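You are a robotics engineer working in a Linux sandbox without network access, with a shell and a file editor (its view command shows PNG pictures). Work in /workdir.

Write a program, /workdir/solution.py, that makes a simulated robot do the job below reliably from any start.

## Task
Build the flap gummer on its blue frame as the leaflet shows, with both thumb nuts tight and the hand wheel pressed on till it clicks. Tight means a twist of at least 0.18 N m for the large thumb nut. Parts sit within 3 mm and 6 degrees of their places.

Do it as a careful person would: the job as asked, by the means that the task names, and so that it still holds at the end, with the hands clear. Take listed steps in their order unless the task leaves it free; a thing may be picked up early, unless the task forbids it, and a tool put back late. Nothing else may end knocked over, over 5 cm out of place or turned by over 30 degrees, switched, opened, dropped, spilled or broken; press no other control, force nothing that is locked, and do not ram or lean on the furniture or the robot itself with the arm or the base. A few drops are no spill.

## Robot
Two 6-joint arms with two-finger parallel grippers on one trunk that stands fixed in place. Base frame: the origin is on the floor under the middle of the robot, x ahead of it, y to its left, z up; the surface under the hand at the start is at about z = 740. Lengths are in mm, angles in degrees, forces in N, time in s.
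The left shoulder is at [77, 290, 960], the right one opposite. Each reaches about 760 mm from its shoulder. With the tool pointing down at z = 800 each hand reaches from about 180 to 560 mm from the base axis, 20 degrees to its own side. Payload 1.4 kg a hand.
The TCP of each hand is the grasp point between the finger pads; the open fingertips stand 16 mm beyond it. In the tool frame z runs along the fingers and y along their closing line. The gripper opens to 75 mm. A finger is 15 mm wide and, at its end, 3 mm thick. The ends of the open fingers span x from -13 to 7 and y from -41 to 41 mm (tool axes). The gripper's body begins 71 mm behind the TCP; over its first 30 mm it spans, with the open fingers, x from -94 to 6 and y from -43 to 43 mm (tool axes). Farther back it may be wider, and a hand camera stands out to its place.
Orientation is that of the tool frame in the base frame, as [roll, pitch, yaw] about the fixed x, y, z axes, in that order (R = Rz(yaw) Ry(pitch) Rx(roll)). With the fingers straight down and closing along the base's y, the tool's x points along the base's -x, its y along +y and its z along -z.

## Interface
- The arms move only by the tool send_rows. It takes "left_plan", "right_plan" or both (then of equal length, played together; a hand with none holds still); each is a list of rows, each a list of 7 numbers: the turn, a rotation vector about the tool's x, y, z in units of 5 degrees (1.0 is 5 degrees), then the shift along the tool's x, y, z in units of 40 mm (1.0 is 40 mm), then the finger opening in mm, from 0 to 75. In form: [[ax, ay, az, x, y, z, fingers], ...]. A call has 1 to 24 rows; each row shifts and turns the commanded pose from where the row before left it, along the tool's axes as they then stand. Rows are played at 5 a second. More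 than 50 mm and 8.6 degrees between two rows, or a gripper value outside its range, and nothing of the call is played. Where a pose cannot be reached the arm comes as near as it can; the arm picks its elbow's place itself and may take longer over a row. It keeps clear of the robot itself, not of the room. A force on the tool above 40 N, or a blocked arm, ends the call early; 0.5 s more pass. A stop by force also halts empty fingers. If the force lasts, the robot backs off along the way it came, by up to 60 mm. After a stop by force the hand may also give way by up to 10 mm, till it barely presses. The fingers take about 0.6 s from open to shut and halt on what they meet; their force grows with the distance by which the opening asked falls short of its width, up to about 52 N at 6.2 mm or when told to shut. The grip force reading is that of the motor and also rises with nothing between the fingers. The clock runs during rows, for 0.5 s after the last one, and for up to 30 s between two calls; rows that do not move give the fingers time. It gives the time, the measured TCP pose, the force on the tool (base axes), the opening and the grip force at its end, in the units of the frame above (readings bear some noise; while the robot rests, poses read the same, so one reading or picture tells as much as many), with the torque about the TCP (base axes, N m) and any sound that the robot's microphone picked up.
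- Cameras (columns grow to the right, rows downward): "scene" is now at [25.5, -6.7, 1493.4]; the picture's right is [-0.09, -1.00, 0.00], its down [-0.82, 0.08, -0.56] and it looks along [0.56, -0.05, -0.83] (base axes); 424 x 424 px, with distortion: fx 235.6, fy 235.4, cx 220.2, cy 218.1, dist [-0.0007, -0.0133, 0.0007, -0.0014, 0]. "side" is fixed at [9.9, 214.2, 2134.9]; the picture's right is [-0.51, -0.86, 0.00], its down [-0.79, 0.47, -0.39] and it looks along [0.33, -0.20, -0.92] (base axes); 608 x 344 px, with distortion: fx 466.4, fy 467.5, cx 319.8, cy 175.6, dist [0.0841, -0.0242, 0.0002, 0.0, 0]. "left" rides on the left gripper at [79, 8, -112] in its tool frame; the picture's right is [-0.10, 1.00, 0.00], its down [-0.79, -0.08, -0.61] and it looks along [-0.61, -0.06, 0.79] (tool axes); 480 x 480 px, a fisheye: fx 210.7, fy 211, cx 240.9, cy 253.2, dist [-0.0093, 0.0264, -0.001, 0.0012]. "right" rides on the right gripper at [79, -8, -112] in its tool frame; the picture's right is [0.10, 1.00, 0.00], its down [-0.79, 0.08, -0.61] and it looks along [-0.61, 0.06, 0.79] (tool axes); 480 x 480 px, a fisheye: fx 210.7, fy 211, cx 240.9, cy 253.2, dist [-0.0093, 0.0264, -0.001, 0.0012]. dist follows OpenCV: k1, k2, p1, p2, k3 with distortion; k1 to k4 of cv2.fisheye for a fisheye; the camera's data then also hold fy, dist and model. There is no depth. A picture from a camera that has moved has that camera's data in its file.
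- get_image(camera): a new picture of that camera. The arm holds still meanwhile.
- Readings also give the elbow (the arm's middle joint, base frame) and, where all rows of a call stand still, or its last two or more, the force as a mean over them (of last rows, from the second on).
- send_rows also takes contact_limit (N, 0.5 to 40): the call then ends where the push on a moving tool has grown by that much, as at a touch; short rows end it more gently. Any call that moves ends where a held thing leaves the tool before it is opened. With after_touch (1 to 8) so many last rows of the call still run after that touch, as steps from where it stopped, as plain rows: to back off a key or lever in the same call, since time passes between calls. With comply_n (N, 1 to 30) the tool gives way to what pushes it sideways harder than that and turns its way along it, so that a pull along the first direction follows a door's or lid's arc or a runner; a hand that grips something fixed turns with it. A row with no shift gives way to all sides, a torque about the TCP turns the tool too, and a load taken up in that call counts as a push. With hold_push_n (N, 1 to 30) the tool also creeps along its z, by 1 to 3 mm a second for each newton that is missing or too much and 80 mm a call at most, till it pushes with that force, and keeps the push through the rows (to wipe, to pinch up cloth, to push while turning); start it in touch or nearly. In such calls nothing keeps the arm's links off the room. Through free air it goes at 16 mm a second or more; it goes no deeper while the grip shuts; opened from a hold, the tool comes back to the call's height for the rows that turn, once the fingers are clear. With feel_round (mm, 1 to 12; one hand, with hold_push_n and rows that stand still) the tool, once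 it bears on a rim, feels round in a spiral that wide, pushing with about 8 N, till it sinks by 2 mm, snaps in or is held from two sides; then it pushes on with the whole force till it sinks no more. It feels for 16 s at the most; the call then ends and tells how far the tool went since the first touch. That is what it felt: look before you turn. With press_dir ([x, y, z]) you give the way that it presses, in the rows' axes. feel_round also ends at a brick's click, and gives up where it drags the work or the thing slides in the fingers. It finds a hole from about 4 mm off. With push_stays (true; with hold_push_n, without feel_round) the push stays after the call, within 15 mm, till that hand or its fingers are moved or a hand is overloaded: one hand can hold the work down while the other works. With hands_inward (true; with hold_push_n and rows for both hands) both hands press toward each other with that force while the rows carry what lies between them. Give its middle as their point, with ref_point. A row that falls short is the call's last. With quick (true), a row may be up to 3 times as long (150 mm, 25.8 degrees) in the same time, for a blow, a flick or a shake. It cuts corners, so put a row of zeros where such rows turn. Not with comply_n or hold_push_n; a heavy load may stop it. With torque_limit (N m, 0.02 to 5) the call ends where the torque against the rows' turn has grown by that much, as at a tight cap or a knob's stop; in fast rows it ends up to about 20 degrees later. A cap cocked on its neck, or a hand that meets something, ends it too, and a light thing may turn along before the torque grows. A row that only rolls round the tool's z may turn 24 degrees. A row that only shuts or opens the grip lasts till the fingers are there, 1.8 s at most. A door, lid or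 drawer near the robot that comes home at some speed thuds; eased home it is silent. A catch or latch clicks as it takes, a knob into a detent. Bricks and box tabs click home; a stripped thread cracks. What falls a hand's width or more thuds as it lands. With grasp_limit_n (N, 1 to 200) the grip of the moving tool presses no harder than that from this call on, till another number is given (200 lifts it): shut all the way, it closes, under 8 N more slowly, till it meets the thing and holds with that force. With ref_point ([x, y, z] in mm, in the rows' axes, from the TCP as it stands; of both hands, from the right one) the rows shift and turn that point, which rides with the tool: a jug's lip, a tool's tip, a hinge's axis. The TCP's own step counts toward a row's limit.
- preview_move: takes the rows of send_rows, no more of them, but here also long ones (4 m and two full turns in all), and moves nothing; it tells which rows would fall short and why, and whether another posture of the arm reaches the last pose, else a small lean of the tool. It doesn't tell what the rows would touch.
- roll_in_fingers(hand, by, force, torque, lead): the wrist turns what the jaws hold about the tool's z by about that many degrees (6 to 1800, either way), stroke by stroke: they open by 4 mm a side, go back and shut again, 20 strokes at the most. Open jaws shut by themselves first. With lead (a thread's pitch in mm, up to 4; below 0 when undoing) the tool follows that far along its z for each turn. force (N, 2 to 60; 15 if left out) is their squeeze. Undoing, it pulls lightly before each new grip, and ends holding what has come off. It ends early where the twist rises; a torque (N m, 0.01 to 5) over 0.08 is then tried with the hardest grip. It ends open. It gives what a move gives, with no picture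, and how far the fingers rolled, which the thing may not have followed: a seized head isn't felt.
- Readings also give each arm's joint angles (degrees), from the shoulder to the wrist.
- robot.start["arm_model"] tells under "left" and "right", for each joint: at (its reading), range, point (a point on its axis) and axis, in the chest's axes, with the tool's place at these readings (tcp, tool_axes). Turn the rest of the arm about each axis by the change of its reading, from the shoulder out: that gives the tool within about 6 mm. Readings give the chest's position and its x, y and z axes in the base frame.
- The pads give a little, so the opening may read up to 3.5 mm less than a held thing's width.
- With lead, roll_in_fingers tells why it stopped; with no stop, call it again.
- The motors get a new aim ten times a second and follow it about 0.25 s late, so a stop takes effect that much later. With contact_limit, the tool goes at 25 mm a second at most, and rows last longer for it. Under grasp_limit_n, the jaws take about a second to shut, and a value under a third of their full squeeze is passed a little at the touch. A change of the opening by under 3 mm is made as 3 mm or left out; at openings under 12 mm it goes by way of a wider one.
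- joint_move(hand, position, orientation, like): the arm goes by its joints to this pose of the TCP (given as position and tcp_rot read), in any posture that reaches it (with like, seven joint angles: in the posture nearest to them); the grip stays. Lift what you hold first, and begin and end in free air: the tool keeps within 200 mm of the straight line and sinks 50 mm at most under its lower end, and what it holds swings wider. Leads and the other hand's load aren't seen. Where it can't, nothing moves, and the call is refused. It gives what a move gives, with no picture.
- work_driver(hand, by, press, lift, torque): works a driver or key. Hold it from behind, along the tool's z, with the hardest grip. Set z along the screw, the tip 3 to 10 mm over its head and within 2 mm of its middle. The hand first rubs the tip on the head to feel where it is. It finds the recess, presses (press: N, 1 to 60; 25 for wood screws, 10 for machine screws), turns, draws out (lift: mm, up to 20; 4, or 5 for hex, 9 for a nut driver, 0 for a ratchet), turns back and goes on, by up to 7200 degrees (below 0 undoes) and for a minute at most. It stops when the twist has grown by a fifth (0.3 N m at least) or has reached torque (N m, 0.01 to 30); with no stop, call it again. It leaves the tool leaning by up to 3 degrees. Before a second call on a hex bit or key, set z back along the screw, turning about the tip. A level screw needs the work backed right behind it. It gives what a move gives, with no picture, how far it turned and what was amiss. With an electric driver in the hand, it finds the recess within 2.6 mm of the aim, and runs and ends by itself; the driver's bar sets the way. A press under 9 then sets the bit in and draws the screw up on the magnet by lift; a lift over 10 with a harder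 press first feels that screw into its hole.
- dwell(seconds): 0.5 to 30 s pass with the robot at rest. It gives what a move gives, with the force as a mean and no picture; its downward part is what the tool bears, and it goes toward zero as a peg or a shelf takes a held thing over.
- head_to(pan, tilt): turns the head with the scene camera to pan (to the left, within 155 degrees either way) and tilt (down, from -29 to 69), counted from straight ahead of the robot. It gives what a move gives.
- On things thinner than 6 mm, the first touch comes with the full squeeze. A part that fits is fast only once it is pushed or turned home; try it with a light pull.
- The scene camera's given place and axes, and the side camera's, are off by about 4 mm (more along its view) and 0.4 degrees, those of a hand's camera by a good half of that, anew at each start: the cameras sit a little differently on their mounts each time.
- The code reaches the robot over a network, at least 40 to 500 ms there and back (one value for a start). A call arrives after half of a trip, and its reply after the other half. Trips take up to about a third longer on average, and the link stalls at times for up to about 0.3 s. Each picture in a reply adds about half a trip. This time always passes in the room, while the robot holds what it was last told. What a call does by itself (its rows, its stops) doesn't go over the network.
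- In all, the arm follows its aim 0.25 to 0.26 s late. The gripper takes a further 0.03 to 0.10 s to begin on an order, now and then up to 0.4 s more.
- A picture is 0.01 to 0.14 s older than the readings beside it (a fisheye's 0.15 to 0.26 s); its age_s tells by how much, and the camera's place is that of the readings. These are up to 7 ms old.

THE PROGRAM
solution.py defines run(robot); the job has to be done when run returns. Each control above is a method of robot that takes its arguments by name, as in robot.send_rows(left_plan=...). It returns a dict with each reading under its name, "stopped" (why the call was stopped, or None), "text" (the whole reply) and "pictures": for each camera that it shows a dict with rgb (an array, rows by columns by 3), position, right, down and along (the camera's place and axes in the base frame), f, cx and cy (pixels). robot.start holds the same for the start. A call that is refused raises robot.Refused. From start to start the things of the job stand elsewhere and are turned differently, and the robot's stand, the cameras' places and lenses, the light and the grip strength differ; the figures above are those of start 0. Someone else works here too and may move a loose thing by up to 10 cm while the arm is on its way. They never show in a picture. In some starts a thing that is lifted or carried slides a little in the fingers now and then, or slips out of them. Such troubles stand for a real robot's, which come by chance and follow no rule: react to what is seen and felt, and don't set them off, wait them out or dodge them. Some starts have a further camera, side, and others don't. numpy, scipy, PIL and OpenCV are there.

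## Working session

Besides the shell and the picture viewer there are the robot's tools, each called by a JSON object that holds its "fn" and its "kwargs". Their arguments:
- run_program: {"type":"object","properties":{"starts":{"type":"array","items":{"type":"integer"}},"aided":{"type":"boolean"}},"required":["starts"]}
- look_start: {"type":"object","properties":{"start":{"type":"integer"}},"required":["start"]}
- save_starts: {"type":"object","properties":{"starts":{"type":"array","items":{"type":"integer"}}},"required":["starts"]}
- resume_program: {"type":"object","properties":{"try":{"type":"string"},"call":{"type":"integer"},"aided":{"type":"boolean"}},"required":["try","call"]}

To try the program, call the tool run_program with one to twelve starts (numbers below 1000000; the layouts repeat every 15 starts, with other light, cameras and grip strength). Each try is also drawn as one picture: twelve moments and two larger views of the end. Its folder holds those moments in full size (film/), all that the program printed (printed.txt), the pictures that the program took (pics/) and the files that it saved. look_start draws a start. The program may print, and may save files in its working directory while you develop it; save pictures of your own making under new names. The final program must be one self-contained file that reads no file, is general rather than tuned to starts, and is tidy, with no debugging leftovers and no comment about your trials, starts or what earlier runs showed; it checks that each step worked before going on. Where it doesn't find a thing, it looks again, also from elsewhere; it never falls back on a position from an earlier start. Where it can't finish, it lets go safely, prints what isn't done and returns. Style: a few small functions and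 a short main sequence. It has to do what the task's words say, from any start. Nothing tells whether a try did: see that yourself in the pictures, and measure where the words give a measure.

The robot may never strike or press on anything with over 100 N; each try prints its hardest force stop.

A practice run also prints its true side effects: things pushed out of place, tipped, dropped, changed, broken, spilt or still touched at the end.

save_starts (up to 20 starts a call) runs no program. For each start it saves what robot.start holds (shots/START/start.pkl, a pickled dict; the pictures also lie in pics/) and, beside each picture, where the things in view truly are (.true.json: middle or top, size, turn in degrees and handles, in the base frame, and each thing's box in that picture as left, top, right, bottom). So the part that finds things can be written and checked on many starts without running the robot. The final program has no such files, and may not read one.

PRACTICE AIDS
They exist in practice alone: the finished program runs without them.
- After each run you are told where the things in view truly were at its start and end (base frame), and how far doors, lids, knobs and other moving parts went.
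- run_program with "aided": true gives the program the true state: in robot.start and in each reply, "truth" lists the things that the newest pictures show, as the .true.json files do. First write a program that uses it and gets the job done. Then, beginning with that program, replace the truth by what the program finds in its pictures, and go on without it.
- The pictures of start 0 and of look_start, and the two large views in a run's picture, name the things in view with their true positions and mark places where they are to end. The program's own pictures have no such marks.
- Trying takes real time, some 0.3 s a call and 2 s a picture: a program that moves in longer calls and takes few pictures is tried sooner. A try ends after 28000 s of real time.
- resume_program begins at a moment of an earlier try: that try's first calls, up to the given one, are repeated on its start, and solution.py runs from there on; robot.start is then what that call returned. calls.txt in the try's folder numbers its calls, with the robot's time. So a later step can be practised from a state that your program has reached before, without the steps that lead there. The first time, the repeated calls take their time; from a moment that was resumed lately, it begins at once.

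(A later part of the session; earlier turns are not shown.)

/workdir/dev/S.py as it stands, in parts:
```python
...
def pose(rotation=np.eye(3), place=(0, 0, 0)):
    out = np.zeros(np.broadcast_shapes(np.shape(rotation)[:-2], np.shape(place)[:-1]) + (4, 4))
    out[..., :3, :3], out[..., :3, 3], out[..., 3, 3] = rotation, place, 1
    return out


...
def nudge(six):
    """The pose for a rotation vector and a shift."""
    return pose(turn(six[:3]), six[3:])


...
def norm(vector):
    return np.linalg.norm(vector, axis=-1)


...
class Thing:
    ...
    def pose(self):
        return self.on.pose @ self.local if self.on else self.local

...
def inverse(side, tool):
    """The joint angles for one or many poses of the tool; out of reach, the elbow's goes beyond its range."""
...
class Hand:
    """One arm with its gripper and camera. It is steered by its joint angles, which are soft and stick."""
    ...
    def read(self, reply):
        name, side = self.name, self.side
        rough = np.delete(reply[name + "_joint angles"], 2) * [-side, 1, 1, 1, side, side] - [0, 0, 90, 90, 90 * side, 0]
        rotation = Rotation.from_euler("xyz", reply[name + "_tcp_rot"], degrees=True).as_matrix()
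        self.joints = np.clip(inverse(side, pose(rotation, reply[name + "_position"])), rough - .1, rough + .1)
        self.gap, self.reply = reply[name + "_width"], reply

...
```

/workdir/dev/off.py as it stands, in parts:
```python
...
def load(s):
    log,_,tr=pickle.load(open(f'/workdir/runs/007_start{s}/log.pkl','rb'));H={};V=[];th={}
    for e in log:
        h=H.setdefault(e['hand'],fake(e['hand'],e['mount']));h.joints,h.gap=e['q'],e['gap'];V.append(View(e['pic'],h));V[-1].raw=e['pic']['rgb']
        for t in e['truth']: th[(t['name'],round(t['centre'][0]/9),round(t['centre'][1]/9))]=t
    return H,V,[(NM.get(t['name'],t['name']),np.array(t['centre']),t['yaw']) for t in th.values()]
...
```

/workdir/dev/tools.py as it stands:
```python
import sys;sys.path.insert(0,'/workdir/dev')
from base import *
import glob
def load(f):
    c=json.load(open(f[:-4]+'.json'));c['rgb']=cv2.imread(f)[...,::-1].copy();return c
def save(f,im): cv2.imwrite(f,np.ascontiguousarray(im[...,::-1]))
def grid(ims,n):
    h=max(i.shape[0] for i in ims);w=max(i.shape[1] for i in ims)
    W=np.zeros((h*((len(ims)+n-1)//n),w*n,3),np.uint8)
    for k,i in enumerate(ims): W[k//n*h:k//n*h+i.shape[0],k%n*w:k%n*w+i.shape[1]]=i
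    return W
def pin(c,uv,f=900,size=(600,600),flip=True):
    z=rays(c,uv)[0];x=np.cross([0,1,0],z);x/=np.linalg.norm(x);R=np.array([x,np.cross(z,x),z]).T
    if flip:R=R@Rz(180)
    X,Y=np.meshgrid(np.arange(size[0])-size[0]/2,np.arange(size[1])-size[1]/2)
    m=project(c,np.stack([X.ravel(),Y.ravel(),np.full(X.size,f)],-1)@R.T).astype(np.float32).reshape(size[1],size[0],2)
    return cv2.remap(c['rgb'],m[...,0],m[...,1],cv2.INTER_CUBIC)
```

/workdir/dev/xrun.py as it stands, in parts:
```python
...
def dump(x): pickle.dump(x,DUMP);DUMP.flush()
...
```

```bash
cd /workdir && cat dev/xrun.py dev/x3.py dev/mk.sh dev/mkworld.py dev/off.py dev/lay.py; cat runs/011_start24/log.txt | head -120
```

```text
# ======== development wrapper: logging, checkpoints, resume
import pickle,os,time,glob,sys
np.set_printoptions(precision=1,suppress=True,linewidth=200)
START=int(os.getcwd().split('start')[-1].split('_')[0])
class Proxy:
    def __init__(s,robot): s.r,s.start,s.Refused,s.n,s.t=robot,robot.start,robot.Refused,0,robot.start['time']
    def __getattr__(s,name):
        def call(**k):
            r=getattr(s.r,name)(**k);s.n+=1;s.t=r.get('time',s.t)
            extra=[l for l in r['text'].split('\n') if not l.startswith(('time','left_','right_','chest','head','right joints','left joints','left camera','right camera')) and name!='get_image']
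            if extra: log('   !',name,' | '.join(extra)[:400])
            dump(('call',s.n,name,{a:b for a,b in k.items()},{a:b for a,b in r.items() if a not in('pictures','truth','text')}))
            return r
        return call
LOG=open('log.txt','w');DUMP=open('dump.pkl','wb');PX=None
def log(*a): print(f'[{PX.n:4d} {PX.t:6.1f}]',*a,file=LOG,flush=True)
def dump(x): pickle.dump(x,DUMP);DUMP.flush()
def logged(name,show=lambda r,*a,**k:''):
    f=globals()[name]
    def g(*a,**k):
        try: r=f(*a,**k)
        except Trouble as e: log(name,'TROUBLE',e);raise
        log(name,show(r,*a,**k));return r
    globals()[name]=g
_track=track
def track(work,view,thing,spread,reach=0,guess=None):
    before=thing.pose;f=_track(work,view,thing,spread,reach,guess);h=view.hand
    rel=inv(work.frame.pose)@f.pose
    log('   fit',thing.kind,'%.2f'%f.share,'moved',difference(before,f.pose),('in frame',np.r_[rotvec(alike(thing.kind,rel,np.eye(4))),rel[:3,3]]) if thing.on else '')
    dump(('fit',PX.n,h.name,view.joints,h.gap,h.offsets,h.mount,thing.kind,before,f.pose,f.share,np.array(spread),[(t.kind,t.pose) for t in work.besides(thing)]));return f
_settle=Hand.settle
def settle(h,goal,place,spread,dip=False,tries=6):
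    n=PX.n;_settle(h,goal,place,spread,dip,tries);here=carry(h.pose@inv(goal),place)[0];e=np.r_[rotvec(goal@inv(h.pose)),place-here]
    if dip: J=h.slopes(h.joints,here)[1];e=e-J*e[5]/J[5]
    log('   settle',PX.n-n,'calls, left',e)
Hand.settle=settle
_dip=Hand.dip
def dip(h,place,depth):
    z=h.pose[2,3];_dip(h,place,depth);log('   dip %.1f went %.1f'%(depth,z-h.pose[2,3]),'F',h.reply[h.name+'_force'])
Hand.dip=dip
_grip=Hand.grip
def grip(h,o): _grip(h,o);log('   grip',o,'->',h.gap,h.reply[h.name+'_grip_force'],'z %.1f'%h.pose[2,3],'F',h.reply[h.name+'_force'])
Hand.grip=grip
def showleg(l): return f"{l.hand.name} w{l.grasp.width} tilt{np.degrees(np.arccos(-l.grasp.tool[2,2])):.0f} c{l.grasp.cost:.1f} {l.source[:2,3]}->{l.target[:2,3]} q{l.hand.joints_for(l.source@l.grasp.tool).round()} q{l.hand.joints_for(l.target@l.grasp.tool).round()}"
logged('plan',lambda r,w,p,s:f'{p.kind} {r[0]:.1f} '+' || '.join(map(showleg,r[1])))
for n_ in('pick','set_down','mount','enter'): logged(n_)
logged('seated',lambda r,*a:r)
def checkpoint(work,tag):
    r=[h.robot for h in work.hands]
    for h in work.hands: h.robot=None
    state=dict(hands=[{k:v for k,v in h.__dict__.items() if k not in('held','reply')} for h in work.hands],tag=tag,n=PX.n,
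               things=[(t.kind,t.local,None if t.on is None else 'frame' if t.on is work.frame else t.on.name) for t in work.things],
               more={k:v for k,v in work.__dict__.items() if k not in('hands','things') and not callable(v)})
    pickle.dump(state,open(f'/workdir/data/ck/{START}_{PX.t:.1f}.pkl','wb'));log('CHECKPOINT',tag)
    for h,x in zip(work.hands,r): h.robot=x
def restore(robot):
    st=pickle.load(open(f'/workdir/data/ck/{START}_{PX.t:.1f}.pkl','rb'));w=Work.__new__(Work);w.hands=[];w.things=[];w.__dict__.update(st['more']);PX.n=st['n']
    for d in st['hands']:
        h=Hand.__new__(Hand);h.__dict__.update(d);h.robot=robot;h.held=None;h.reply=robot.start;w.hands.append(h)
    for k,local,on in st['things']:
        t=Thing(k,local);w.things.append(t)
        if on: t.on=w.frame if on=='frame' else w.hands[on=='right']
        if on and on!='frame': t.on.held=t
    return w,st['tag']
def begin(robot):
    global PX
    PX=Proxy(robot)
    if PX.t>0: return restore(PX)
    return Work(PX),None
def patched(work):
    things,cal=pickle.load(open(f'/workdir/data/patched{START}.pkl','rb'));work.things=[Thing(k,p) for k,p in things]
    for h,(o,m) in zip(work.hands,cal): h.offsets,h.mount=o,m;h.jump(parked(h))
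def fake_room(work):
    from scipy.spatial import ConvexHull
    if not hasattr(work,'eq'): work.eq=ConvexHull([t.place[:2] for t in work.things]).equations
    work.room=lambda g:-(g@work.eq[:,:2].T+work.eq[:,2]).max(1)+35
def run(robot):
    work,tag=begin(robot)
    if tag is None: patched(work)
    fake_room(work)
    try:
        for i,(kind,seat) in enumerate(STEPS[:12]):
            while not any(t.on is work.frame and norm(t.local[:3,3]-seat[:3,3])<1 for t in work.things):
                checkpoint(work,i)
                part,(cost,legs)=min(((t,plan(work,t,seat)) for t in work.things if t.kind==kind and not t.on),key=lambda x:x[1][0])
                leg=legs[0];pick(work,part,leg)
                if len(legs)>1: set_down(work,leg.hand,leg.target)
                else: mount(work,leg.hand,inv(work.frame.pose)@leg.target);seated(work,leg.hand,part)
        checkpoint(work,'end')
    except Trouble as e: print('TROUBLE',e)
#!/bin/bash
# usage: dev/mk.sh [extra files]  -> solution.py = src/*.py + extra
cd /workdir; cat src/[a-y]_*.py "$@" > solution.py; cat src/[a-y]_*.py > dev/S.py; python3 -m py_compile solution.py
# dev: survey result with wrong things replaced by the (aligned) truth
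from off import *
from lay import truth
import sys
for s in map(int,sys.argv[1:]):
    things,cal=pickle.load(open(f'/workdir/data/world{s}.pkl','rb'));T=[(NM[t['name']],np.array(t['centre'][:2]),t['yaw']) for t in truth(s)]
    P=[(p[:2,3],min([t for t in T if t[0]==k],key=lambda t:norm(t[1]-p[:2,3]))[1]) for k,p in things if k in('frame','block','fence','table')]
    a,b=(np.array(x)@[1,1j] for x in zip(*P));ok=abs(a-b)<45;a,b=a[ok],b[ok];r=np.vdot(b-b.mean(),a-a.mean());r/=abs(r)
    out=[]
    for k,c,yaw in T:
        z=(c@[1,1j]-b.mean())*r+a.mean();yaw+=np.degrees(np.angle(r))+90*('roller' in k);w=on_bench(z.real,z.imag,yaw)@shift(z=KINDS[k].rest);w=w@shift(*-SHAPES[k].middle[:2])
        m=[p for kk,p in things if kk==k and norm(p[:2,3]-w[:2,3])<(12 if k!='frame' else 30)]
        if m:
            if KINDS[k].period==360: print('  ',k,difference(w,m[0]).round(1))
            w=m[0]
        else: print(s,'patched',k,w[:2,3].round(),round(yaw),[(p[:2,3].round(),round(np.degrees(np.arctan2(p[1,0],p[0,0])))) for kk,p in things if kk==k and KINDS[k].count==1])
        out.append((k,w))
    out.sort(key=lambda t:t[0]!='frame')
    for k,p in things:
        if k in('nut','wheel','buffer') and all(norm(p[:2,3]-w[:2,3])>20 for _,w in out) and sum(kk==k for kk,_ in out)<KINDS[k].count: out.append((k,p))
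    d=dict(out);m=(d['red roller']+d['brass roller'])/2;out+=[('rack',levelled('rack',pose(d['red roller'][:3,:3],m[:3,3]))),('rest',d['table']@shift(z=-14))]
    print(s,len(out),inv(d['red roller'])[:3]@d['brass roller'][:,3],[(k,p[:2,3].round()) for k,p in out if k in('nut','wheel')])
    pickle.dump((out,cal),open(f'/workdir/data/patched{s}.pkl','wb'))
from S import *
import pickle,time,glob
from tools import save,grid
np.set_printoptions(precision=2,suppress=True,linewidth=200)
NM={'gummer frame':'frame','bearing block':'block','brass gumming roller':'brass roller','red pressure roller':'red roller','paste trough':'trough','wiper bar':'wiper','feed table':'table','guide fence':'fence','cap plate':'cap','rubber buffer':'buffer','large thumb nut':'nut','hand wheel':'wheel'}
def fake(name,mount):
    h=Hand.__new__(Hand);h.name=name;h.side=1 if name=='left' else -1;h.offsets=np.zeros(6);h.mount=mount;return h
def load(s):
    log,_,tr=pickle.load(open(f'/workdir/runs/007_start{s}/log.pkl','rb'));H={};V=[];th={}
    for e in log:
        h=H.setdefault(e['hand'],fake(e['hand'],e['mount']));h.joints,h.gap=e['q'],e['gap'];V.append(View(e['pic'],h));V[-1].raw=e['pic']['rgb']
        for t in e['truth']: th[(t['name'],round(t['centre'][0]/9),round(t['centre'][1]/9))]=t
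    return H,V,[(NM.get(t['name'],t['name']),np.array(t['centre']),t['yaw']) for t in th.values()]
def overlay(view,items,zoom=1,crop=False,size=500):
    im=(255*np.clip(view.rgb*view.white/255,0,1)**.7).astype(np.uint8);E=[]
    for shape,where,others in items:
        try: e=Edges(view,shape,where,others,1500)
        except Trouble: continue
        e.search(3);E.append((e.pixels,e.match(np.zeros(len(e.pixels)),1)[1]))
    lo=np.zeros(2,int)
    if crop and E:
        uv=np.vstack([e[0] for e in E]);lo=np.maximum(uv.min(0)-15,0).astype(int);hi=np.minimum(uv.max(0)+15,479).astype(int);im=im[lo[1]:hi[1],lo[0]:hi[0]];zoom=size/max(hi-lo)
    im=cv2.resize(im,None,fx=zoom,fy=zoom,interpolation=cv2.INTER_CUBIC)
    for uv,w in E:
        for p,k in zip((uv-lo+.5)*zoom-.5,w): cv2.circle(im,(int(p[0]*8),int(p[1]*8)),5,(0,255,0) if k>.2 else (255,0,255),-1,cv2.LINE_AA,3)
    return im[::-1,::-1]
from off import *
import json
def truth(s):
    T={}
    for f in glob.glob(f'/workdir/shots/{s%15}/pics/*.true.json'):
        d=json.load(open(f))
        for t in (d if isinstance(d,list) else d.get('things',d)): T[(t['name'],*np.round(t['centre']))]=t
    return list(T.values())
if __name__=='__main__':
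  for s in range(15):
    T=truth(s);f=[t for t in T if t['name']=='gummer frame'][0];c=np.array(f['centre'])
    print(s,c[:2],f['yaw'],'dL %.0f dR %.0f'%(norm(c[:2]-[60,300]),norm(c[:2]-[60,-300])),len(T),sorted({t['name'] for t in T}-set(NM)))
[   2    3.3] CHECKPOINT 0
[   2    3.3] plan block 10.1 left w20.6 tilt0 c0.0 [251.5 381.4]->[371.3 467.2] q[ 14.  12.  56. -69.   0. -71.] q[ 31.  36.   6. -42.   0.  11.]
[   2    3.3] plan block 11.0 left w20.6 tilt0 c0.0 [547.1 481.1]->[371.3 467.2] q[ 17.  70. -48. -23.   0. -95.] q[ 31.  36.   6. -42.   0.  11.]
[   2    3.3] plan block 9.5 left w20.6 tilt0 c0.0 [272.5 252.7]->[371.3 467.2] q[ -9.  19.  46. -66.   0.   6.] q[ 31.  36.   6. -42.   0.  11.]
[   2    3.3] plan block 9.4 left w20.6 tilt0 c0.0 [491.7 533.4]->[371.3 467.2] q[ 35.  59. -26. -34.   0.  97.] q[ 31.  36.   6. -42.   0.  11.]
[   5    9.6]    fit block 0.64 moved [ 0.4 -0.4  0.2 -0.6 -4.4  1.5] 
[   8   15.4]    settle 2 calls, left [-0.7  0.7 -0.4  0.7 -1.  -0.5]
[   9   16.9]    grip 0 -> 20.3 53.9 z 774.8 F [0.5, 0.4, 0.0]
[  10   19.1] pick 
[  13   25.4]    fit block 0.70 moved [ 1.3  0.  -0.3 -0.   0.9  1.3] ('in frame', array([  0.2,   0.2,  -0.1, -92.6,  12.7, 136.7]))
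[  13   25.4]    fit frame 0.55 moved [ 0.2  0.6  0.1  2.2 -7.7  1. ] 
[  15   28.0]    fit block 0.68 moved [-0.1  0.1 -0.1 -0.   0.1 -0.3] ('in frame', array([ -0.1,   0.2,  -0.2, -92. ,  15.2, 113.3]))
[  15   28.0]    fit frame 0.56 moved [-0.2  0.1 -0.1 -0.3 -0.9  0.2] 
[  19   34.1]    settle 4 calls, left [ 0.5 -0.4 -0.2 -0.  -0.3  0. ]
[  20   36.9]    dip 15.8 went 15.4 F [-0.5, 0.7, -0.8]
[  20   36.9] enter 
[  22   41.4]    grip 27.3 -> 27.4 0.0 z 818.9 F [1.4, 0.7, 0.3]
[  23   44.2] mount 
[  24   44.2]    fit frame 0.56 moved [-0.2 -0.3 -0.3 -0.3  1.5 -0.6] 
[  24   44.2]    fit block 0.65 moved [ 0.6 -0.   0.4 -0.7 -1.4  0.8] ('in frame', array([  0.6,  -0. ,   0.4, -90.7,  14. ,  45.8]))
[  24   44.2] seated True
[  24   44.2] CHECKPOINT 1
[  24   44.2] plan block 10.4 left w20.6 tilt10 c0.1 [251.5 381.4]->[491.9 330.8] q[ 28.   9.  58. -67.  10.  96.] q[  6.  43.  -8. -43.   7.  35.]
[  24   44.2] plan block 11.3 left w20.6 tilt20 c0.4 [547.1 481.1]->[491.9 330.8] q[ 20.  70. -47. -25.  20.  83.] q[  4.  37.   4. -56.  13.  37.]
[  24   44.2] plan block 10.3 left w20.6 tilt10 c0.1 [272.5 252.7]->[491.9 330.8] q[-11.  11.  57. -78.   2.   7.] q[  6.  43.  -8. -43.   7.  35.]
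[  26   48.2]    fit block 0.71 moved [ 0.2  0.1 -0.3 -1.   1.1 -1. ] 
[  30   55.4]    settle 3 calls, left [-0.1 -0.4 -0.3  1.3 -0.4 -2. ]
[  31   56.8]    grip 0 -> 20.3 54.1 z 774.4 F [1.5, 0.1, -0.2]
[  32   59.1] pick 
[  34   63.3]    fit block 0.76 moved [-0.1 -0.2 -0.2  0.1  1.3 -0.4] ('in frame', array([  0.1,  -0.3,  -0.4,  91.1,  15.5, 141.1]))
[  34   63.3]    fit frame 0.54 moved [ 0.3 -0.1  0.6  0.4  1.1  2.2] 
[  36   65.8]    fit block 0.68 moved [ 0.3 -0.2  0.   0.  -0.5  0.8] ('in frame', array([  0.3,  -0.2,  -0.2,  90.9,  14.2, 122.3]))
[  36   65.8]    fit frame 0.56 moved [ 0.1  0.1 -0.1  0.1 -0.3 -0.2] 
[  42   74.8]    settle 6 calls, left [-0.3 -1.6 -0.6  1.6  0.3  0. ]
[  43   74.8]    fit block 0.68 moved [-0.5  0.1 -0.3  0.1  0.2 -0.6] ('in frame', array([  0.4,  -0.1,   0.3,  91.7,  17.4, 123.1]))
[  43   74.8]    fit frame 0.56 moved [-0.  -0.1 -0.1  0.9 -0.4  0.2] 
[  45   77.9]    settle 2 calls, left [ 0.  -1.7 -1.7  0.4 -0.1  0. ]
[  46   81.4]    dip 26.3 went 17.7 F [-4.6, 0.7, -1.0]
[  48   83.3]    fit block 0.66 moved [ 0.  -0.1  0.   0.   0.2 -0.3] ('in frame', array([ -0.4,   0.2,   0.1,  90. ,  15.4, 114.4]))
[  48   83.3]    fit frame 0.55 moved [ 0.   0.1 -0.  -0.1  0.1  0.2] 
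[  54   92.2]    settle 6 calls, left [ 0.3 -1.4 -0.3  1.2 -0.   0. ]
[  55   95.2]    dip 18.1 went 8.9 F [-3.0, 0.4, -1.2]
[  57   96.9]    fit block 0.67 moved [-0.1 -0.1 -0.1 -0.  -0.5  0.5] ('in frame', array([ -0.4,   0.2,   0.2,  89.5,  14.9, 114.6]))
[  57   96.9]    fit frame 0.56 moved [ 0.   0.1  0.1 -0.5  0.1 -0.2] 
[  63  106.1]    settle 6 calls, left [ 0.3 -1.3  0.8  1.4 -0.   0. ]
[  64  106.1]    fit block 0.66 moved [ 0.6 -0.1  0.  -0.  -0.2  0.6] ('in frame', array([  0.5,  -0.3,  -0.7,  91.3,  16.1, 116.6]))
[  64  106.1]    fit frame 0.56 moved [-0.  -0.2 -0.1  0.8 -0.1  0.3] 
[  68  112.1]    settle 4 calls, left [ 0.1 -0.6 -0.4  0.1 -0.3  0. ]
[  69  115.4]    dip 20.5 went 17.5 F [-0.2, 0.1, -1.5]
[  69  115.4] enter 
[  71  119.8]    grip 27.3 -> 27.4 0.1 z 823.6 F [0.4, 0.4, -0.5]
[  72  122.7] mount 
[  73  122.7]    fit frame 0.57 moved [-0.1  0.  -0.1 -1.1  0.2 -0.1] 
[  73  122.7]    fit block 0.58 moved [-0.2 -0.3  0.2  0.6  1.  -2.1] ('in frame', array([-0.2, -0.3,  0.2, 90.6, 16.4, 42.9]))
[  73  122.7] seated True
[  73  122.7] CHECKPOINT 2
[  73  122.7] plan trough 11.1 left w50 tilt20 c0.4 [151.7 536.3]->[430.5 396.1] q[ 66.  15.  54. -81.  17.  54.] q[ 19.  33.  18. -61. -17. -65.]
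[  75  128.1]    fit trough 0.63 moved [-0.8  0.7 -0.5  3.  -1.4  0.7] 
[  79  135.3]    settle 3 calls, left [-0.6  0.3 -0.2  0.1 -0.8 -2.8]
[  80  136.9]    grip 0 -> 49.4 54.4 z 766.8 F [1.0, 0.8, 0.3]
[  81  139.2] pick 
[  84  147.9]    fit trough 0.45 moved [-0.2 -1.  -0.1 -2.  -0.   1.8] ('in frame', array([ -0.7,  -0.4,   0.1,  -5. ,  12.1, 142.9]))
[  84  147.9]    fit frame 0.47 moved [ 0.1  0.1 -0.1  0.6 -0.6 -1.8] 
[  86  150.5]    fit trough 0.52 moved [-0.1 -0.1 -0.1  0.2 -0.  -0.2] ('in frame', array([ -0.4,   0.1,  -0. ,  -2.1,  14.2, 120.2]))
[  86  150.5]    fit frame 0.49 moved [-0.2 -0.  -0.   0.3  0.3 -0.1] 
[  92  159.5]    settle 6 calls, left [ 0.6 -1.2  0.   3.2  0.4  0. ]
[  93  159.5]    fit trough 0.49 moved [-0.1 -0.   0.   0.1 -0.  -0. ] ('in frame', array([  0.1,  -0.4,  -0. ,  -0.6,  15.4, 120.6]))
[  93  159.5]    fit frame 0.49 moved [ 0.1 -0.1  0.  -0.  -0.2 -0.1] 
[  99  168.5]    settle 6 calls, left [ 0.6 -1.4 -0.1  2.8 -0.1  0. ]
[ 100  171.5]    dip 20.0 went 16.2 F [0.1, -1.0, -0.5]
[ 100  171.5] enter 
[ 102  174.6]    fit trough 0.53 moved [ 0.1  3.5 -0.  -1.1 -0.   0.4] ('in frame', array([-0.7,  4.3,  0.4, -5.9,  9.5, 69.1]))
[ 102  174.6]    fit frame 0.46 moved [-0.1  0.   0.1 -1.2  1.1 -1. ] 
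[ 108  183.7]    settle 6 calls, left [ 0.7 -4.8 -0.2  3.8 -0.1  0. ]
[ 109  183.7]    fit trough 0.54 moved [ 0.   2.  -0.1 -0.5  0.   0.1] ('in frame', array([ 2.8,  1.5,  0.2,  4.9, 29.8, 75.9]))
[ 109  183.7]    fit frame 0.51 moved [ 0.1 -0.   0.   0.4  0.   2.5] 
[ 115  192.9]    settle 6 calls, left [ 1.  -5.2 -0.1  3.3 -1.1  0. ]
[ 116  198.3]    dip 56.4 went 45.1 F [-1.4, -0.1, 1.5]
[ 118  200.6]    fit trough 0.62 moved [-0.   0.1 -0.  -1.1  0.1  0.3] ('in frame', array([-0.9,  0.8,  0.1, -4.5, 10.3, 33.6]))
[ 118  200.6]    fit frame 0.47 moved [ 0.2 -0.3  0.1  0.3  0.1  0.5] 
[ 124  209.7]    settle 6 calls, left [ 0.1 -0.7 -0.1  2.6  0.2  0. ]
[ 125  209.7]    fit trough 0.56 moved [ 0.4 -0.3  0.2  0.3  0.  -0.3] ('in frame', array([ 0.8, -0.3,  0.3,  0.2, 16.8, 32.9]))
[ 125  209.7]    fit frame 0.43 moved [-0.1  0.1 -0.  -0.1 -0.  -0.2] 
[ 131  218.6]    settle 6 calls, left [ 0.   0.  -0.1  2.5  0.4  0. ]
[ 132  221.5]    dip 15.3 went 6.6 F [0.5, 0.1, 0.0]
[ 134  223.1]    fit trough 0.64 moved [-0.3  0.1 -0.2 -0.2 -0.   0.2] ('in frame', array([-1.3,  0.6, -0.2, -2.7,  9.2, 32.9]))
[ 134  223.1]    fit frame 0.47 moved [-0.  -0.1 -0.2  0.9 -0.5  0.2] 
[ 140  232.0]    settle 6 calls, left [ 0.6 -0.7  0.   2.9  0.1 -0. ]
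[ 141  232.0]    fit trough 0.58 moved [ 0.2 -0.   0.1 -0.1  0.1  0. ] ('in frame', array([ 0.4, -0.5,  0.1,  0.4, 17. , 33.9]))
[ 141  232.0]    fit frame 0.47 moved [ 0.   0.1  0.  -0.6  0.6  0. ] 
[ 147  241.2]    settle 6 calls, left [ 0.6 -0.7 -0.1  5.5  1.1  0. ]
[ 148  244.0]    dip 14.5 went 4.7 F [-0.9, -0.1, 1.9]
[ 150  245.7]    fit trough 0.63 moved [-0.2  0.1 -0.1  0.  -0.1  0. ] ('in frame', array([-1.2,  0.7,  0. , -4.6,  9.5, 32.3]))
[ 150  245.7]    fit frame 0.47 moved [-0.1 -0.1 -0.   0.  -0.4  0.1] 
[ 156  254.8]    settle 6 calls, left [ 0.  -0.4  0.1  3.   1.5  0. ]
[ 157  254.8]    fit trough 0.59 moved [ 0.2  0.1 -0.2 -0.2  0.   0.1] ('in frame', array([ 0.7, -0. , -0.2, -0.8, 14.9, 31.6]))
[ 157  254.8]    fit frame 0.46 moved [ 0.   0.  -0.1  0.8 -0.2  0. ] 
[ 163  263.7]    settle 6 calls, left [-0.2 -0.1  0.   2.7  0.5  0. ]
[ 164  266.6]    dip 14.0 went 4.9 F [-0.4, -0.5, -1.4]
[ 166  268.2]    fit trough 0.62 moved [-0.2  0.1  0.  -0.1  0.1  0.1] ('in frame', array([-0.5,  0.4,  0.2, -3.2, 12.2, 35.2]))
[ 166  268.2]    fit frame 0.44 moved [ 0.  -0.   0.1 -0.4  0.1 -0.2] 
[ 172  277.2]    settle 6 calls, left [ 0.8 -0.7 -0.1  4.8  0.5  0. ]
[ 173  277.2]    fit trough 0.61 moved [ 0.1  0.1  0.1 -0.3  0.1  0.1] ('in frame', array([ 0.5, -0.7,  0.2,  0.5, 16.3, 36.2]))
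[ 173  277.2]    fit frame 0.45 moved [ 0.1  0.1  0.1 -0.7  0.4  0.2] 
[ 179  286.2]    settle 6 calls, left [ 0.7 -0.1 -0.1  3.2  0.3  0. ]
[ 180  289.3]    dip 18.0 went 7.4 F [0.4, -0.2, 0.9]
[ 182  291.0]    fit trough 0.58 moved [-0.1 -0.2 -0.   0.5 -0.2 -0.3] ('in frame', array([-0.6,  0.5,  0.1, -4. , 10.4, 35.5]))
[ 182  291.0]    fit frame 0.41 moved [ 0.  -0.2 -0.1  0.9 -0.4  0.1] 
[ 188  300.0]    settle 6 calls, left [-0.2 -0.5 -0.4  2.8 -0.1  0. ]
[ 189  300.0]    fit trough 0.64 moved [ 0.1  0.1  0.  -0.4  0.1  0.2] ('in frame', array([ 1.2, -0.1,  0.4, -2. , 18. , 35.9]))
[ 189  300.0]    fit frame 0.48 moved [ 0.   0.1  0.1 -0.3  0.6 -0.1] 
[ 195  309.0]    settle 6 calls, left [-0.1 -0.6 -0.2  4.4  0.7  0. ]
[ 196  312.0]    dip 18.3 went 8.4 F [-1.4, -0.1, 1.2]
[ 196  312.0] enter TROUBLE the trough does not go in
[ 196  312.0] mount TROUBLE the trough does not go in
```

View /workdir/start0/pics/000_scene.png

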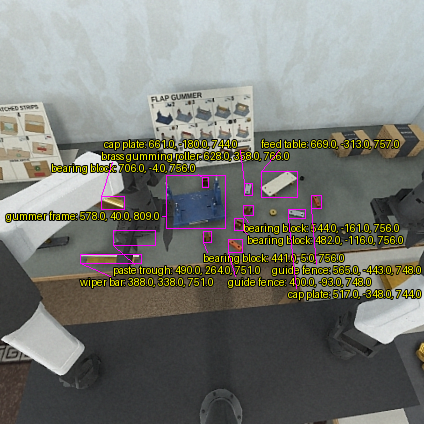

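```bash
cd /workdir && ls runs/011_start24 runs/011_start24/pics | head -80; ls pics v | head -60; cat > /tmp/a.py <<'E'
import pickle,sys
sys.path.insert(0,'/workdir/dev')
from off import *
f=open('/workdir/runs/011_start24/dump.pkl','rb');D=[]
while 1:
    try:D.append(pickle.load(f))
    except EOFError:break
c=[d for d in D if d[0]=='call']
print(c[37][3]);print(c[37][4])
E
./py /tmp/a.py
```

```text
runs/011_start24:
calls.txt
dump.pkl
film
film.png
log.txt
pics
printed.txt
solution.py

runs/011_start24/pics:
000_left.json
000_left.png
000_right.json
000_right.png
000_scene.json
000_scene.png
000_side.json
000_side.png
006_left.json
006_left.png
017_left.json
017_left.png
019_left.json
019_left.png
031_left.json
031_left.png
033_left.json
033_left.png
044_left.json
044_left.png
046_left.json
046_left.png
055_left.json
055_left.png
061_left.json
061_left.png
072_left.json
072_left.png
081_left.json
081_left.png
092_left.json
092_left.png
095_left.json
095_left.png
106_left.json
106_left.png
108_left.json
108_left.png
116_left.json
116_left.png
127_left.json
127_left.png
135_left.json
135_left.png
145_left.json
145_left.png
153_left.json
153_left.png
163_left.json
163_left.png
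171_left.json
171_left.png
181_left.json
181_left.png
189_left.json
189_left.png
199_left.json
199_left.png
206_left.json
206_left.png
216_left.json
216_left.png
224_left.json
224_left.png
pics:

v:
a.png
b.png
sides0.png
sides1.png
sides2.png
{'left_plan': [[-0.05936321822926197, -0.32370082524999094, -0.00898130823250828, -0.14117568320507418, -0.008449536123475099, 0.019895060673499644, 0.0], [-2.180854301845055e-16, 1.834165922756265e-16, -7.590536829772211e-17, 0.0, -3.552713678800501e-16, 0.0, 0.0], [-2.180854301845055e-16, 1.834165922756265e-16, -7.590536829772211e-17, 0.0, -3.552713678800501e-16, 0.0, 0.0], [0.04807521203842815, 0.30594230216681073, 0.02977574649809981, 0.13919363946961597, 0.006705530552646266, -0.031214335071604184, 0.0]]}
{'stopped': None, 'time': 69.0, 'left_position': [492.9, 340.7, 897.0], 'left_tcp_rot': [179.3, 10.6, -137.0], 'left_force': [-2.0, -0.4, -1.1], 'left_wrist_torque': [-0.03, -0.03, 0.03], 'left_width': 20.3, 'left_grip_force': 53.4, 'left_joint angles': [-6.1, 38.6, 0.0, 70.8, 62.5, 96.9, 36.4], 'left_elbow': [243.9, 320.1, 1166.1], 'right_position': [147.3, -453.6, 1058.6], 'right_tcp_rot': [-179.6, 18.6, 119.6], 'right_force': [1.8, -0.3, 0.9], 'right_wrist_torque': [0.06, 0.06, -0.01], 'right_width': 75.0, 'right_grip_force': 0.0, 'right_joint angles': [-60.0, -24.5, 0.0, 104.9, 81.0, 90.5, 0.4], 'right_elbow': [15.2, -222.0, 1200.0], "left joints allow a turn about the tool's z of": [160.0, -80.0], 'chest position': [0.1, 0.0, 960.0], 'chest axes': [[1.0, 0.0, 0.0], [0.0, 1.0, 0.0], [0.0, 0.0, 1.0]], 'head pan, tilt': [43.2, 56.3]}
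```

```bash
cd /workdir && cat > dev/replay.py <<'E'
# reconstruct aims and joints from a run's dump
from off import *
def calls(run):
    f=open(f'/workdir/runs/{run}/dump.pkl','rb');D=[]
    while 1:
        try:D.append(pickle.load(f))
        except EOFError:break
    return D
def joints(r,name):
    h=Hand.__new__(Hand);h.name=name;h.side=1 if name=='left' else -1;h.read(r);return h.joints
def trace(run,name):
    side=1 if name=='left' else -1;cmd=None;out=[]
    for d in calls(run):
        if d[0]!='call' or d[2]=='get_image': continue
        _,n,fn,k,r=d;aims=[]
        if fn=='joint_move' and k['hand']==name:
            cmd=pose(Rotation.from_euler('xyz',k['orientation'],degrees=True).as_matrix(),k['position']);aims=[inverse(side,cmd)]
        elif fn=='send_rows' and name+'_plan' in k and cmd is not None:
            for row in k[name+'_plan']:
                cmd=cmd@nudge(np.array(row[:6])*[5,5,5,40,40,40]);aims.append(inverse(side,cmd))
        if aims: out.append((n,fn,np.array(aims),joints(r,name),r))
    return out
if __name__=='__main__':
    import sys
    T=trace(sys.argv[1],sys.argv[2]);lo,hi=int(sys.argv[3]),int(sys.argv[4])
    for (_,_,_,q0,_),(n,fn,A,q,r) in zip(T,T[1:]):
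        if lo<=n<=hi: print(f'{n:4d} {len(A):2d} lead',(A[-2]-q0) if len(A)>1 else '','moved',q-q0,'rest',A[-1]-q)
E
./py dev/replay.py 011_start24 left 33 69; ./py dev/replay.py 011_start24 left 85 100
```

```text
  33 18 lead [ 17.45  38.07 -74.49  39.92   5.42  29.28] moved [ 16.91  36.51 -75.75  41.79   4.4   28.51] rest [ 0.22  0.06  0.41 -0.77 -0.08 -0.03]
  35  8 lead [ 0.41  1.7   5.14 -6.02  1.5   1.71] moved [-0.04  0.37  3.28 -3.59  0.4   0.83] rest [ 0.12 -0.18  1.01 -1.33 -0.    0.07]
  37  4 lead [-0.   -0.3  -0.15 -1.96  1.39 -0.  ] moved [-0.06 -0.02 -0.03 -0.03  0.05 -0.05] rest [ 0.06 -0.28 -0.12 -0.83  0.24  0.05]
  38  4 lead [-0.   -0.3  -0.15 -1.91  1.44 -0.  ] moved [ 0.01  0.02 -0.09  0.07  0.01  0.09] rest [-0.01 -0.33 -0.07 -0.88  0.33 -0.09]
  39  4 lead [-0.   -0.3  -0.15 -1.89  1.42 -0.  ] moved [-0.04  0.01 -0.01 -0.01  0.15  0.04] rest [ 0.04 -0.31 -0.14 -0.79  0.17 -0.04]
  40  4 lead [-0.   -0.3  -0.15 -1.87  1.37 -0.  ] moved [-0.08 -0.03 -0.   -0.04  0.06 -0.03] rest [ 0.08 -0.28 -0.15 -0.73  0.21  0.03]
  41  4 lead [-0.   -0.3  -0.15 -1.82  1.47 -0.  ] moved [ 0.02 -0.01 -0.03 -0.03  0.42 -0.02] rest [-0.02 -0.29 -0.12 -0.69 -0.04  0.02]
  42  4 lead [ 0.   -0.3  -0.15 -1.7  -0.    1.5 ] moved [ 0.    0.05 -0.1  -0.12 -0.08  0.67] rest [-0.   -0.35 -0.05 -0.48  0.08  0.03]
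  44  4 lead [ 0.   -0.3  -0.15 -1.42 -1.41  0.  ] moved [-0.02 -0.03  0.   -0.03 -0.08  0.02] rest [ 0.02 -0.27 -0.16 -0.28 -0.23 -0.02]
  45  4 lead [ 0.   -0.3  -0.15 -0.   -0.    1.96] moved [ 0.01 -0.03  0.   -0.01  0.09  1.26] rest [-0.01 -0.27 -0.15  0.01 -0.09 -0.1 ]
  46 14 lead [ 0.    4.8  -0.15  0.   -0.   -0.  ] moved [-0.04  2.44  0.03 -0.08  0.1   0.02] rest [ 0.04  0.85 -0.18  0.09 -0.1  -0.02]
  47  6 lead [-0.   -4.14  2.38 -2.39 -1.52 -2.47] moved [ 0.01 -1.69  0.65 -0.33 -0.39 -1.54] rest [-0.01 -0.95  0.88 -0.96 -0.02 -0.14]
  49  4 lead [ 0.   -0.3  -0.15 -1.6  -0.   -0.  ] moved [ 0.    0.    0.01 -0.02  0.    0.  ] rest [ 0.   -0.31 -0.16 -0.48 -0.   -0.  ]
  50  4 lead [ 0.   -0.3  -0.15 -1.59 -0.   -0.  ] moved [ 0.03 -0.03 -0.04 -0.06 -0.01  0.06] rest [-0.03 -0.27 -0.11 -0.43  0.01 -0.06]
  51  4 lead [ 0.   -0.3  -0.15 -1.48 -0.   -0.  ] moved [ 0.08  0.01 -0.02 -0.   -0.01 -0.08] rest [-0.08 -0.32 -0.13 -0.38  0.01  0.08]
  52  4 lead [ 0.   -0.3  -0.15 -1.47 -1.34 -0.  ] moved [-0.03  0.02 -0.05  0.04  0.    0.03] rest [ 0.03 -0.32 -0.1  -0.41 -0.24 -0.03]
  53  4 lead [ 0.   -0.3  -0.15 -1.4  -0.    1.4 ] moved [ 0.01 -0.02  0.01 -0.03 -0.05  0.19] rest [-0.01 -0.28 -0.16 -0.28  0.05  0.41]
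  54  4 lead [ 0.   -0.3  -0.15 -1.42 -0.   -0.  ] moved [-0.04 -0.07  0.09 -0.11  0.05 -0.07] rest [ 0.04 -0.24 -0.24 -0.21 -0.05  0.07]
  55 12 lead [ 0.    3.69 -0.15  0.   -0.   -0.  ] moved [-0.07  1.32 -0.12  0.08  0.02  0.  ] rest [ 0.07  0.87 -0.03 -0.08 -0.02 -0.  ]
  56  5 lead [ 0.   -3.54  1.54 -1.63  1.25 -1.03] moved [ 0.   -1.31  0.34 -0.05  0.15 -0.01] rest [-0.   -0.73  0.35 -0.48 -0.   -0.22]
  58  4 lead [ 0.   -0.3  -0.15 -1.85 -0.   -0.  ] moved [-0.03 -0.02 -0.01 -0.15 -0.02  0.01] rest [ 0.03 -0.28 -0.14 -0.6   0.02 -0.01]
  59  4 lead [ 0.   -0.3  -0.15 -1.69 -0.   -0.  ] moved [-0.05  0.15 -0.2   0.   -0.01  0.03] rest [ 0.05 -0.45  0.05 -0.59  0.01 -0.03]
  60  4 lead [ 0.   -0.3  -0.15 -1.58 -0.   -1.54] moved [ 0.   -0.04  0.   -0.01 -0.07 -0.5 ] rest [-0.   -0.27 -0.15 -0.47  0.07 -0.24]
  61  4 lead [ 0.   -0.3  -0.15 -1.6  -0.   -1.34] moved [-0.03 -0.   -0.1  -0.02  0.09 -0.37] rest [ 0.03 -0.3  -0.05 -0.48 -0.09 -0.16]
  62  4 lead [ 0.   -0.3  -0.15 -1.47 -0.   -0.  ] moved [0.03 0.   0.   0.03 0.01 0.07] rest [-0.03 -0.31 -0.15 -0.4  -0.01 -0.07]
  63  4 lead [ 0.   -0.3  -0.15 -1.5  -0.   -0.  ] moved [ 0.04 -0.04  0.01 -0.07 -0.09 -0.05] rest [-0.04 -0.26 -0.17 -0.33  0.09  0.05]
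  65  4 lead [ 0.   -0.3  -0.15 -1.44 -0.    1.63] moved [ 0.04  0.02 -0.01  0.01 -0.    0.55] rest [-0.04 -0.33 -0.14 -0.34  0.    0.28]
  66  4 lead [ 0.   -0.3  -0.15 -1.39 -0.    1.46] moved [ 0.05 -0.04  0.01  0.02 -0.02  0.44] rest [-0.05 -0.27 -0.16 -0.31  0.02  0.22]
  67  4 lead [ 0.   -0.3  -0.15 -1.43 -1.3  -0.  ] moved [ 0.04  0.   -0.05  0.04  0.01  0.06] rest [-0.04 -0.31 -0.1  -0.37 -0.21 -0.06]
  68  4 lead [ 0.   -0.3  -0.15 -1.42 -1.38 -0.  ] moved [-0.01 -0.13 -0.06 -0.19 -0.12 -0.03] rest [ 0.01 -0.18 -0.09 -0.14 -0.17  0.03]
  69 13 lead [ 0.    4.01 -0.15  0.   -0.   -0.  ] moved [-0.04  2.46 -0.06 -0.21  0.34 -0.02] rest [ 0.04  0.05 -0.1   0.21 -0.34  0.02]
  85  8 lead [-1.4   3.1   4.06 -7.08  2.11  1.5 ] moved [-0.88  1.74  3.22 -5.27  1.03  0.61] rest [-0.19 -0.14 -0.02 -0.71 -0.02  0.09]
  87  4 lead [ 0.   -0.3  -0.15 -2.36 -1.49 -0.  ] moved [ 0.04 -0.08  0.09 -0.61 -0.27 -0.03] rest [-0.04 -0.22 -0.24 -0.65 -0.12  0.03]
  88  4 lead [ 0.   -0.3  -0.15 -1.84 -1.29 -0.  ] moved [-0.    0.01 -0.04  0.01  0.    0.  ] rest [ 0.   -0.32 -0.11 -0.75 -0.19 -0.  ]
  89  4 lead [ 0.   -0.3  -0.15 -1.8  -1.29 -0.  ] moved [ 0.06 -0.    0.    0.    0.01  0.04] rest [-0.06 -0.3  -0.15 -0.7  -0.19 -0.04]
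  90  4 lead [ 0.   -0.3  -0.15 -1.81 -1.4  -0.  ] moved [-0.01 -0.   -0.02  0.   -0.02 -0.09] rest [ 0.01 -0.3  -0.13 -0.71 -0.29  0.09]
  91  4 lead [ 0.   -0.3  -0.15 -1.77 -1.38 -0.  ] moved [-0.01 -0.01  0.06  0.    0.    0.01] rest [ 0.01 -0.3  -0.21 -0.67 -0.28 -0.01]
  92  4 lead [ 0.   -0.3  -0.15 -1.84 -1.35 -0.  ] moved [-0.03  0.01  0.    0.    0.01  0.03] rest [ 0.03 -0.31 -0.15 -0.74 -0.25 -0.03]
  94  4 lead [ 0.   -0.3  -0.15 -1.74 -0.   -0.  ] moved [ 0.03 -0.08  0.06 -0.09  0.04 -0.  ] rest [-0.03 -0.22 -0.22 -0.56 -0.04  0.  ]
  95  4 lead [ 0.   -0.3  -0.15 -1.72 -1.34 -0.  ] moved [-0.03  0.   -0.01 -0.01  0.01  0.03] rest [ 0.03 -0.31 -0.15 -0.61 -0.24 -0.03]
  96  4 lead [ 0.   -0.3  -0.15 -1.71 -1.28 -0.  ] moved [-0.03 -0.02  0.01  0.01  0.01  0.03] rest [ 0.03 -0.28 -0.16 -0.62 -0.18 -0.03]
  97  4 lead [ 0.   -0.3  -0.15 -1.73 -0.   -0.  ] moved [ 0.03  0.    0.02 -0.01 -0.01 -0.03] rest [-0.03 -0.31 -0.17 -0.62  0.01  0.03]
  98  4 lead [ 0.   -0.3  -0.15 -1.73 -1.28 -0.  ] moved [-0.01 -0.01 -0.    0.01  0.    0.01] rest [ 0.01 -0.29 -0.15 -0.65 -0.19 -0.01]
  99  4 lead [ 0.   -0.3  -0.15 -1.74 -0.   -0.  ] moved [ 0.08 -0.01  0.03 -0.03  0.    0.02] rest [-0.08 -0.3  -0.19 -0.61 -0.   -0.02]
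 100 12 lead [ 0.    4.35 -0.15 -0.   -0.    0.  ] moved [-0.02  2.53  0.08 -0.01  0.01  0.02] rest [ 0.02  0.32 -0.23  0.   -0.01 -0.02]
```

```bash
cd /workdir && cat > /tmp/a.py <<'E'
from replay import *
T=trace('011_start24','left')
R={}
for (_,_,_,q0,_),(n,fn,A,q,r) in zip(T,T[1:]):
    if len(A)<4: continue
    way=np.sign((A[-2]-A[-1]).round(2));res=A[-2]-q;mv=q-q0
    reach=norm(np.array(r['left_position'][:2])-[60,300])
    for j in range(6):
        if way[j] and (abs(mv[j])>.25) and n not in(22,71) and n<100: R.setdefault((j,way[j]),[]).append(f'{n}:{res[j]:.1f}'+(f'@{reach:.0f}' if j in(1,2) else f'@{q[1:4].sum():.0f}' if j==3 else ''))
for k in sorted(R): print(k[0]+1,int(k[1]),' '.join(R[k]))
E
./py /tmp/a.py
```

```text
1 -1 6:-0.6 8:-0.6 14:-0.6 25:-0.4 83:-0.4 85:-0.5
1 1 33:0.5 74:0.4 76:0.4 82:1.3
2 -1 10:-2.5@492 23:-1.9@352 32:-0.7@219 47:-2.5@434 56:-2.2@434 72:-1.8@433 81:-1.0@256 82:0.1@329
2 1 6:2.3@495 20:1.4@351 21:1.6@352 25:0.8@219 27:1.8@219 33:1.6@434 35:1.3@434 46:2.4@435 55:2.4@434 69:1.6@436 70:2.1@435 74:1.8@254 76:2.2@254 83:1.5@385 85:1.4@388
3 -1 10:-1.2@492 23:-1.2@352 32:-0.9@219 72:-1.0@433 81:-1.2@256
3 1 6:0.1@495 7:0.9@494 14:0.2@350 21:1.0@352 25:0.7@219 27:1.0@219 33:1.3@434 35:1.9@434 47:1.7@434 56:1.2@434 70:0.6@435 74:1.1@254 76:0.4@254 82:-0.1@329 83:0.6@385 85:0.8@388
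4 -1 6:-0.8@-1 7:-1.5@-2 14:-0.7@0 16:-1.4@0 21:-1.3@0 25:-1.3@-10 27:-2.3@-10 33:-1.9@-8 35:-2.4@-8 47:-2.1@-8 70:-1.4@-8 74:-2.4@-11 76:-2.1@-12 77:-1.8@-12 79:-1.6@-13 82:0.4@-10 83:-1.9@-9 85:-1.8@-10 87:-1.7@-10
4 1 10:1.2@-1 23:1.3@0 32:0.3@-11 72:0.6@-7 81:0.2@-12
5 -1 7:-1.0 16:-1.2 47:-1.1 76:0.1 83:-1.4 87:-1.2
5 1 8:1.3 14:1.0 21:1.1 25:0.9 33:1.0 35:1.1 41:1.1 74:1.1 77:1.2 82:0.1 85:1.1
6 -1 19:-1.0 25:-0.8 47:-0.9 60:-1.0 61:-1.0 76:-0.9 83:-0.9
6 1 6:1.1 8:0.9 14:1.2 17:1.2 18:1.0 33:0.8 35:0.9 42:0.8 45:0.7 65:1.1 66:1.0 74:0.6 82:2.7 85:0.9
```

```bash
cd /workdir && cat dev/x1.py; cat dev/x2.py | head -60; ls runs/009_start15 runs/010_start15
```

```text
import pickle
SURVEY=[(-55,330,10,-30),(-45,470,40,20),(-25,400,20,-60),(-20,480,40,-10),(-10,330,5,50),(10,480,35,45),(15,330,10,0),(40,470,35,-10),(50,330,10,30),(75,440,30,0),(90,300,5,-20)]
def park(h): h.jump(np.array([60*h.side,-25,15,-10,0,0.]))
def survey_pose(h,az,r,tilt,head):
    a=np.radians(az*h.side);return pose(about('z',(az+head)*h.side)@about('y',-tilt)@DOWN,[60+r*np.cos(a),300*h.side+r*np.sin(a),925])
def run(robot):
    np.set_printoptions(precision=2,suppress=True,linewidth=200)
    H=[Hand(robot,n) for n in('left','right')];log=[];fr=[]
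    for h in H:park(h)
    rng=np.random.default_rng(1)
    for h in H:
        for s in SURVEY:
            G=survey_pose(h,*s);q=h.joints_for(G)
            if h.margin(G)<0: print('no',s);continue
            h.play([q,q,q]);r=robot.get_image(camera=h.name)
            log.append(dict(hand=h.name,pic=r['pictures'][h.name],q=h.joints,truth=r['truth'],gap=h.gap,mount=h.mount))
        for r,z,t in((400,900,0),(560,900,30)) if h.side<0 else ((330,900,0),(590,900,45)):
            G=pose(about('y',-t)@DOWN,[60+r,300*h.side+h.side*(120 if r>500 else 0),z]) if r<500 else survey_pose(h,20,r,t,0)
            q0=h.joints_for(G);h.play([q0]*3);sl=np.array([.5,1.5,1,1.6,1.1,1.1])
            for k in range(14):
                s=rng.choice([-1,1],6)*np.where(np.abs(h.joints-q0)>1,0,1)-np.sign(h.joints-q0)*(np.abs(h.joints-q0)>1)
                aim=h.joints+s*(sl*rng.uniform(.7,1.3)+rng.choice([.2,.5,1.5]));q=h.joints;hold=int(rng.choice([1,3,5]))
                h.play([aim]*hold);q1=h.joints;h.play([q1] if k%2 else [aim]*3);fr.append((h.side,r,hold,k%2,q,aim,q1,h.joints))
        park(h)
    pickle.dump((log,fr,robot.start['truth']),open('log.pkl','wb'))
def drag(robot):
    H,T=world(robot);h=H[0 if START==24 else 1];F=T[0]
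    for k in H: park(k)
    sh=np.array([60,300*h.side,0]);best=None
    for s in BOTH:
        for flip in(0,180):
            for t in(0,10,20):
                G=F.pose@shift(90*s,-4.6,104)@pose(about('z',90+flip)@about('y',-t)@DOWN);m=min(h.margin(G),15)-t/5
                if best is None or m>best[0]: best=(m,G)
    G=best[1];print(best[0],h.joints_for(G));h.opening=40
    up=shift(z=100)@G
    if h.margin(up)<0: up=shift(-20,0,90)@G
    q=h.joints_for(up);h.play([q]*3);follow(h,[up]);v=h.look()
    f=examine(v,'frame',F.pose,15,spread=np.array([2,2,5,10,10,10]));print('fit',f.share,difference(F.pose,f.pose))
    G=levelled('frame',f.pose)@inv(F.pose)@G
    follow(h,line(h.tool,G));follow(h,[G]);say(h,'at');print(G[:3,3]);h.look()
    h.opening=0;h.play([h.joints+SAG]*6);say(h,'shut');h.look();G=h.tool
    for z in():
        q=h.joints_for(shift(z=z)@G)+SAG;h.play([q]*4);say(h,'lift%d'%z)
        if h.tool[2,3]>G[2,3]+8: break
    h.look();follow(h,[G]);h.play([h.joints+SAG]*3);say(h,'down')
    way=unit((sh-G[:3,3])*[1,1,0])
    for d in range(45,270,30):
        q=h.joints_for(shift(*way*d)@G)+SAG;h.play([q]*4);say(h,'pull%d'%d)
        if norm(h.tool[:3,3]-G[:3,3])>150: break
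    h.look();h.play([h.joints+SAG]*3);G=h.tool
    for a in():
        q=h.joints_for(G@pose(about('z',a*-np.sign(h.joints[5] if a==10 else s6))))+SAG;s6=h.joints[5] if a==10 else s6;h.play([q]*4);say(h,'turn%d'%a)
    h.play([h.joints+SAG]*3);h.opening=40;h.play([h.joints+SAG]*5);follow(h,line(h.tool,shift(z=90)@h.tool));h.look();park(h)
def stairs(robot):
    H,T=world(robot);h=H[1];log=[]
    for k in H: park(k)
    G=pose(about('z',30)@DOWN,[430,-150,900]);q0=h.joints_for(G);h.play([q0]*3);rng=np.random.default_rng(0)
    def rec(tag):
        h.read(robot.dwell(seconds=1));log.append((tag,h.aim,h.joints,{k:v for k,v in h.reply.items() if k!='truth'}))
    h.jump(q0);rec('jump')
    for k in range(24):
        sg=1 if k%2 else -1
        if START==15: h.play([q0+sg*(SL+1.5)]*3);rec('rows')
        if START==16: h.jump(q0+sg*(SL+1.5));rec('jump')
        if START==19: h.play([q0+sg*SL*.5]*3);rec('small')
    if START==15: print(h.reply['text']);h.play([q0]*3);print(h.reply['text'])
    pickle.dump(log,open('log.pkl','wb'))
def run(robot):
    (drag if START in(24,29,17) else stairs)(robot)
runs/009_start15:
calls.txt
film
film.png
pics
printed.txt
solution.py

runs/010_start15:
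calls.txt
film
film.png
log.pkl
pics
printed.txt
solution.py
```

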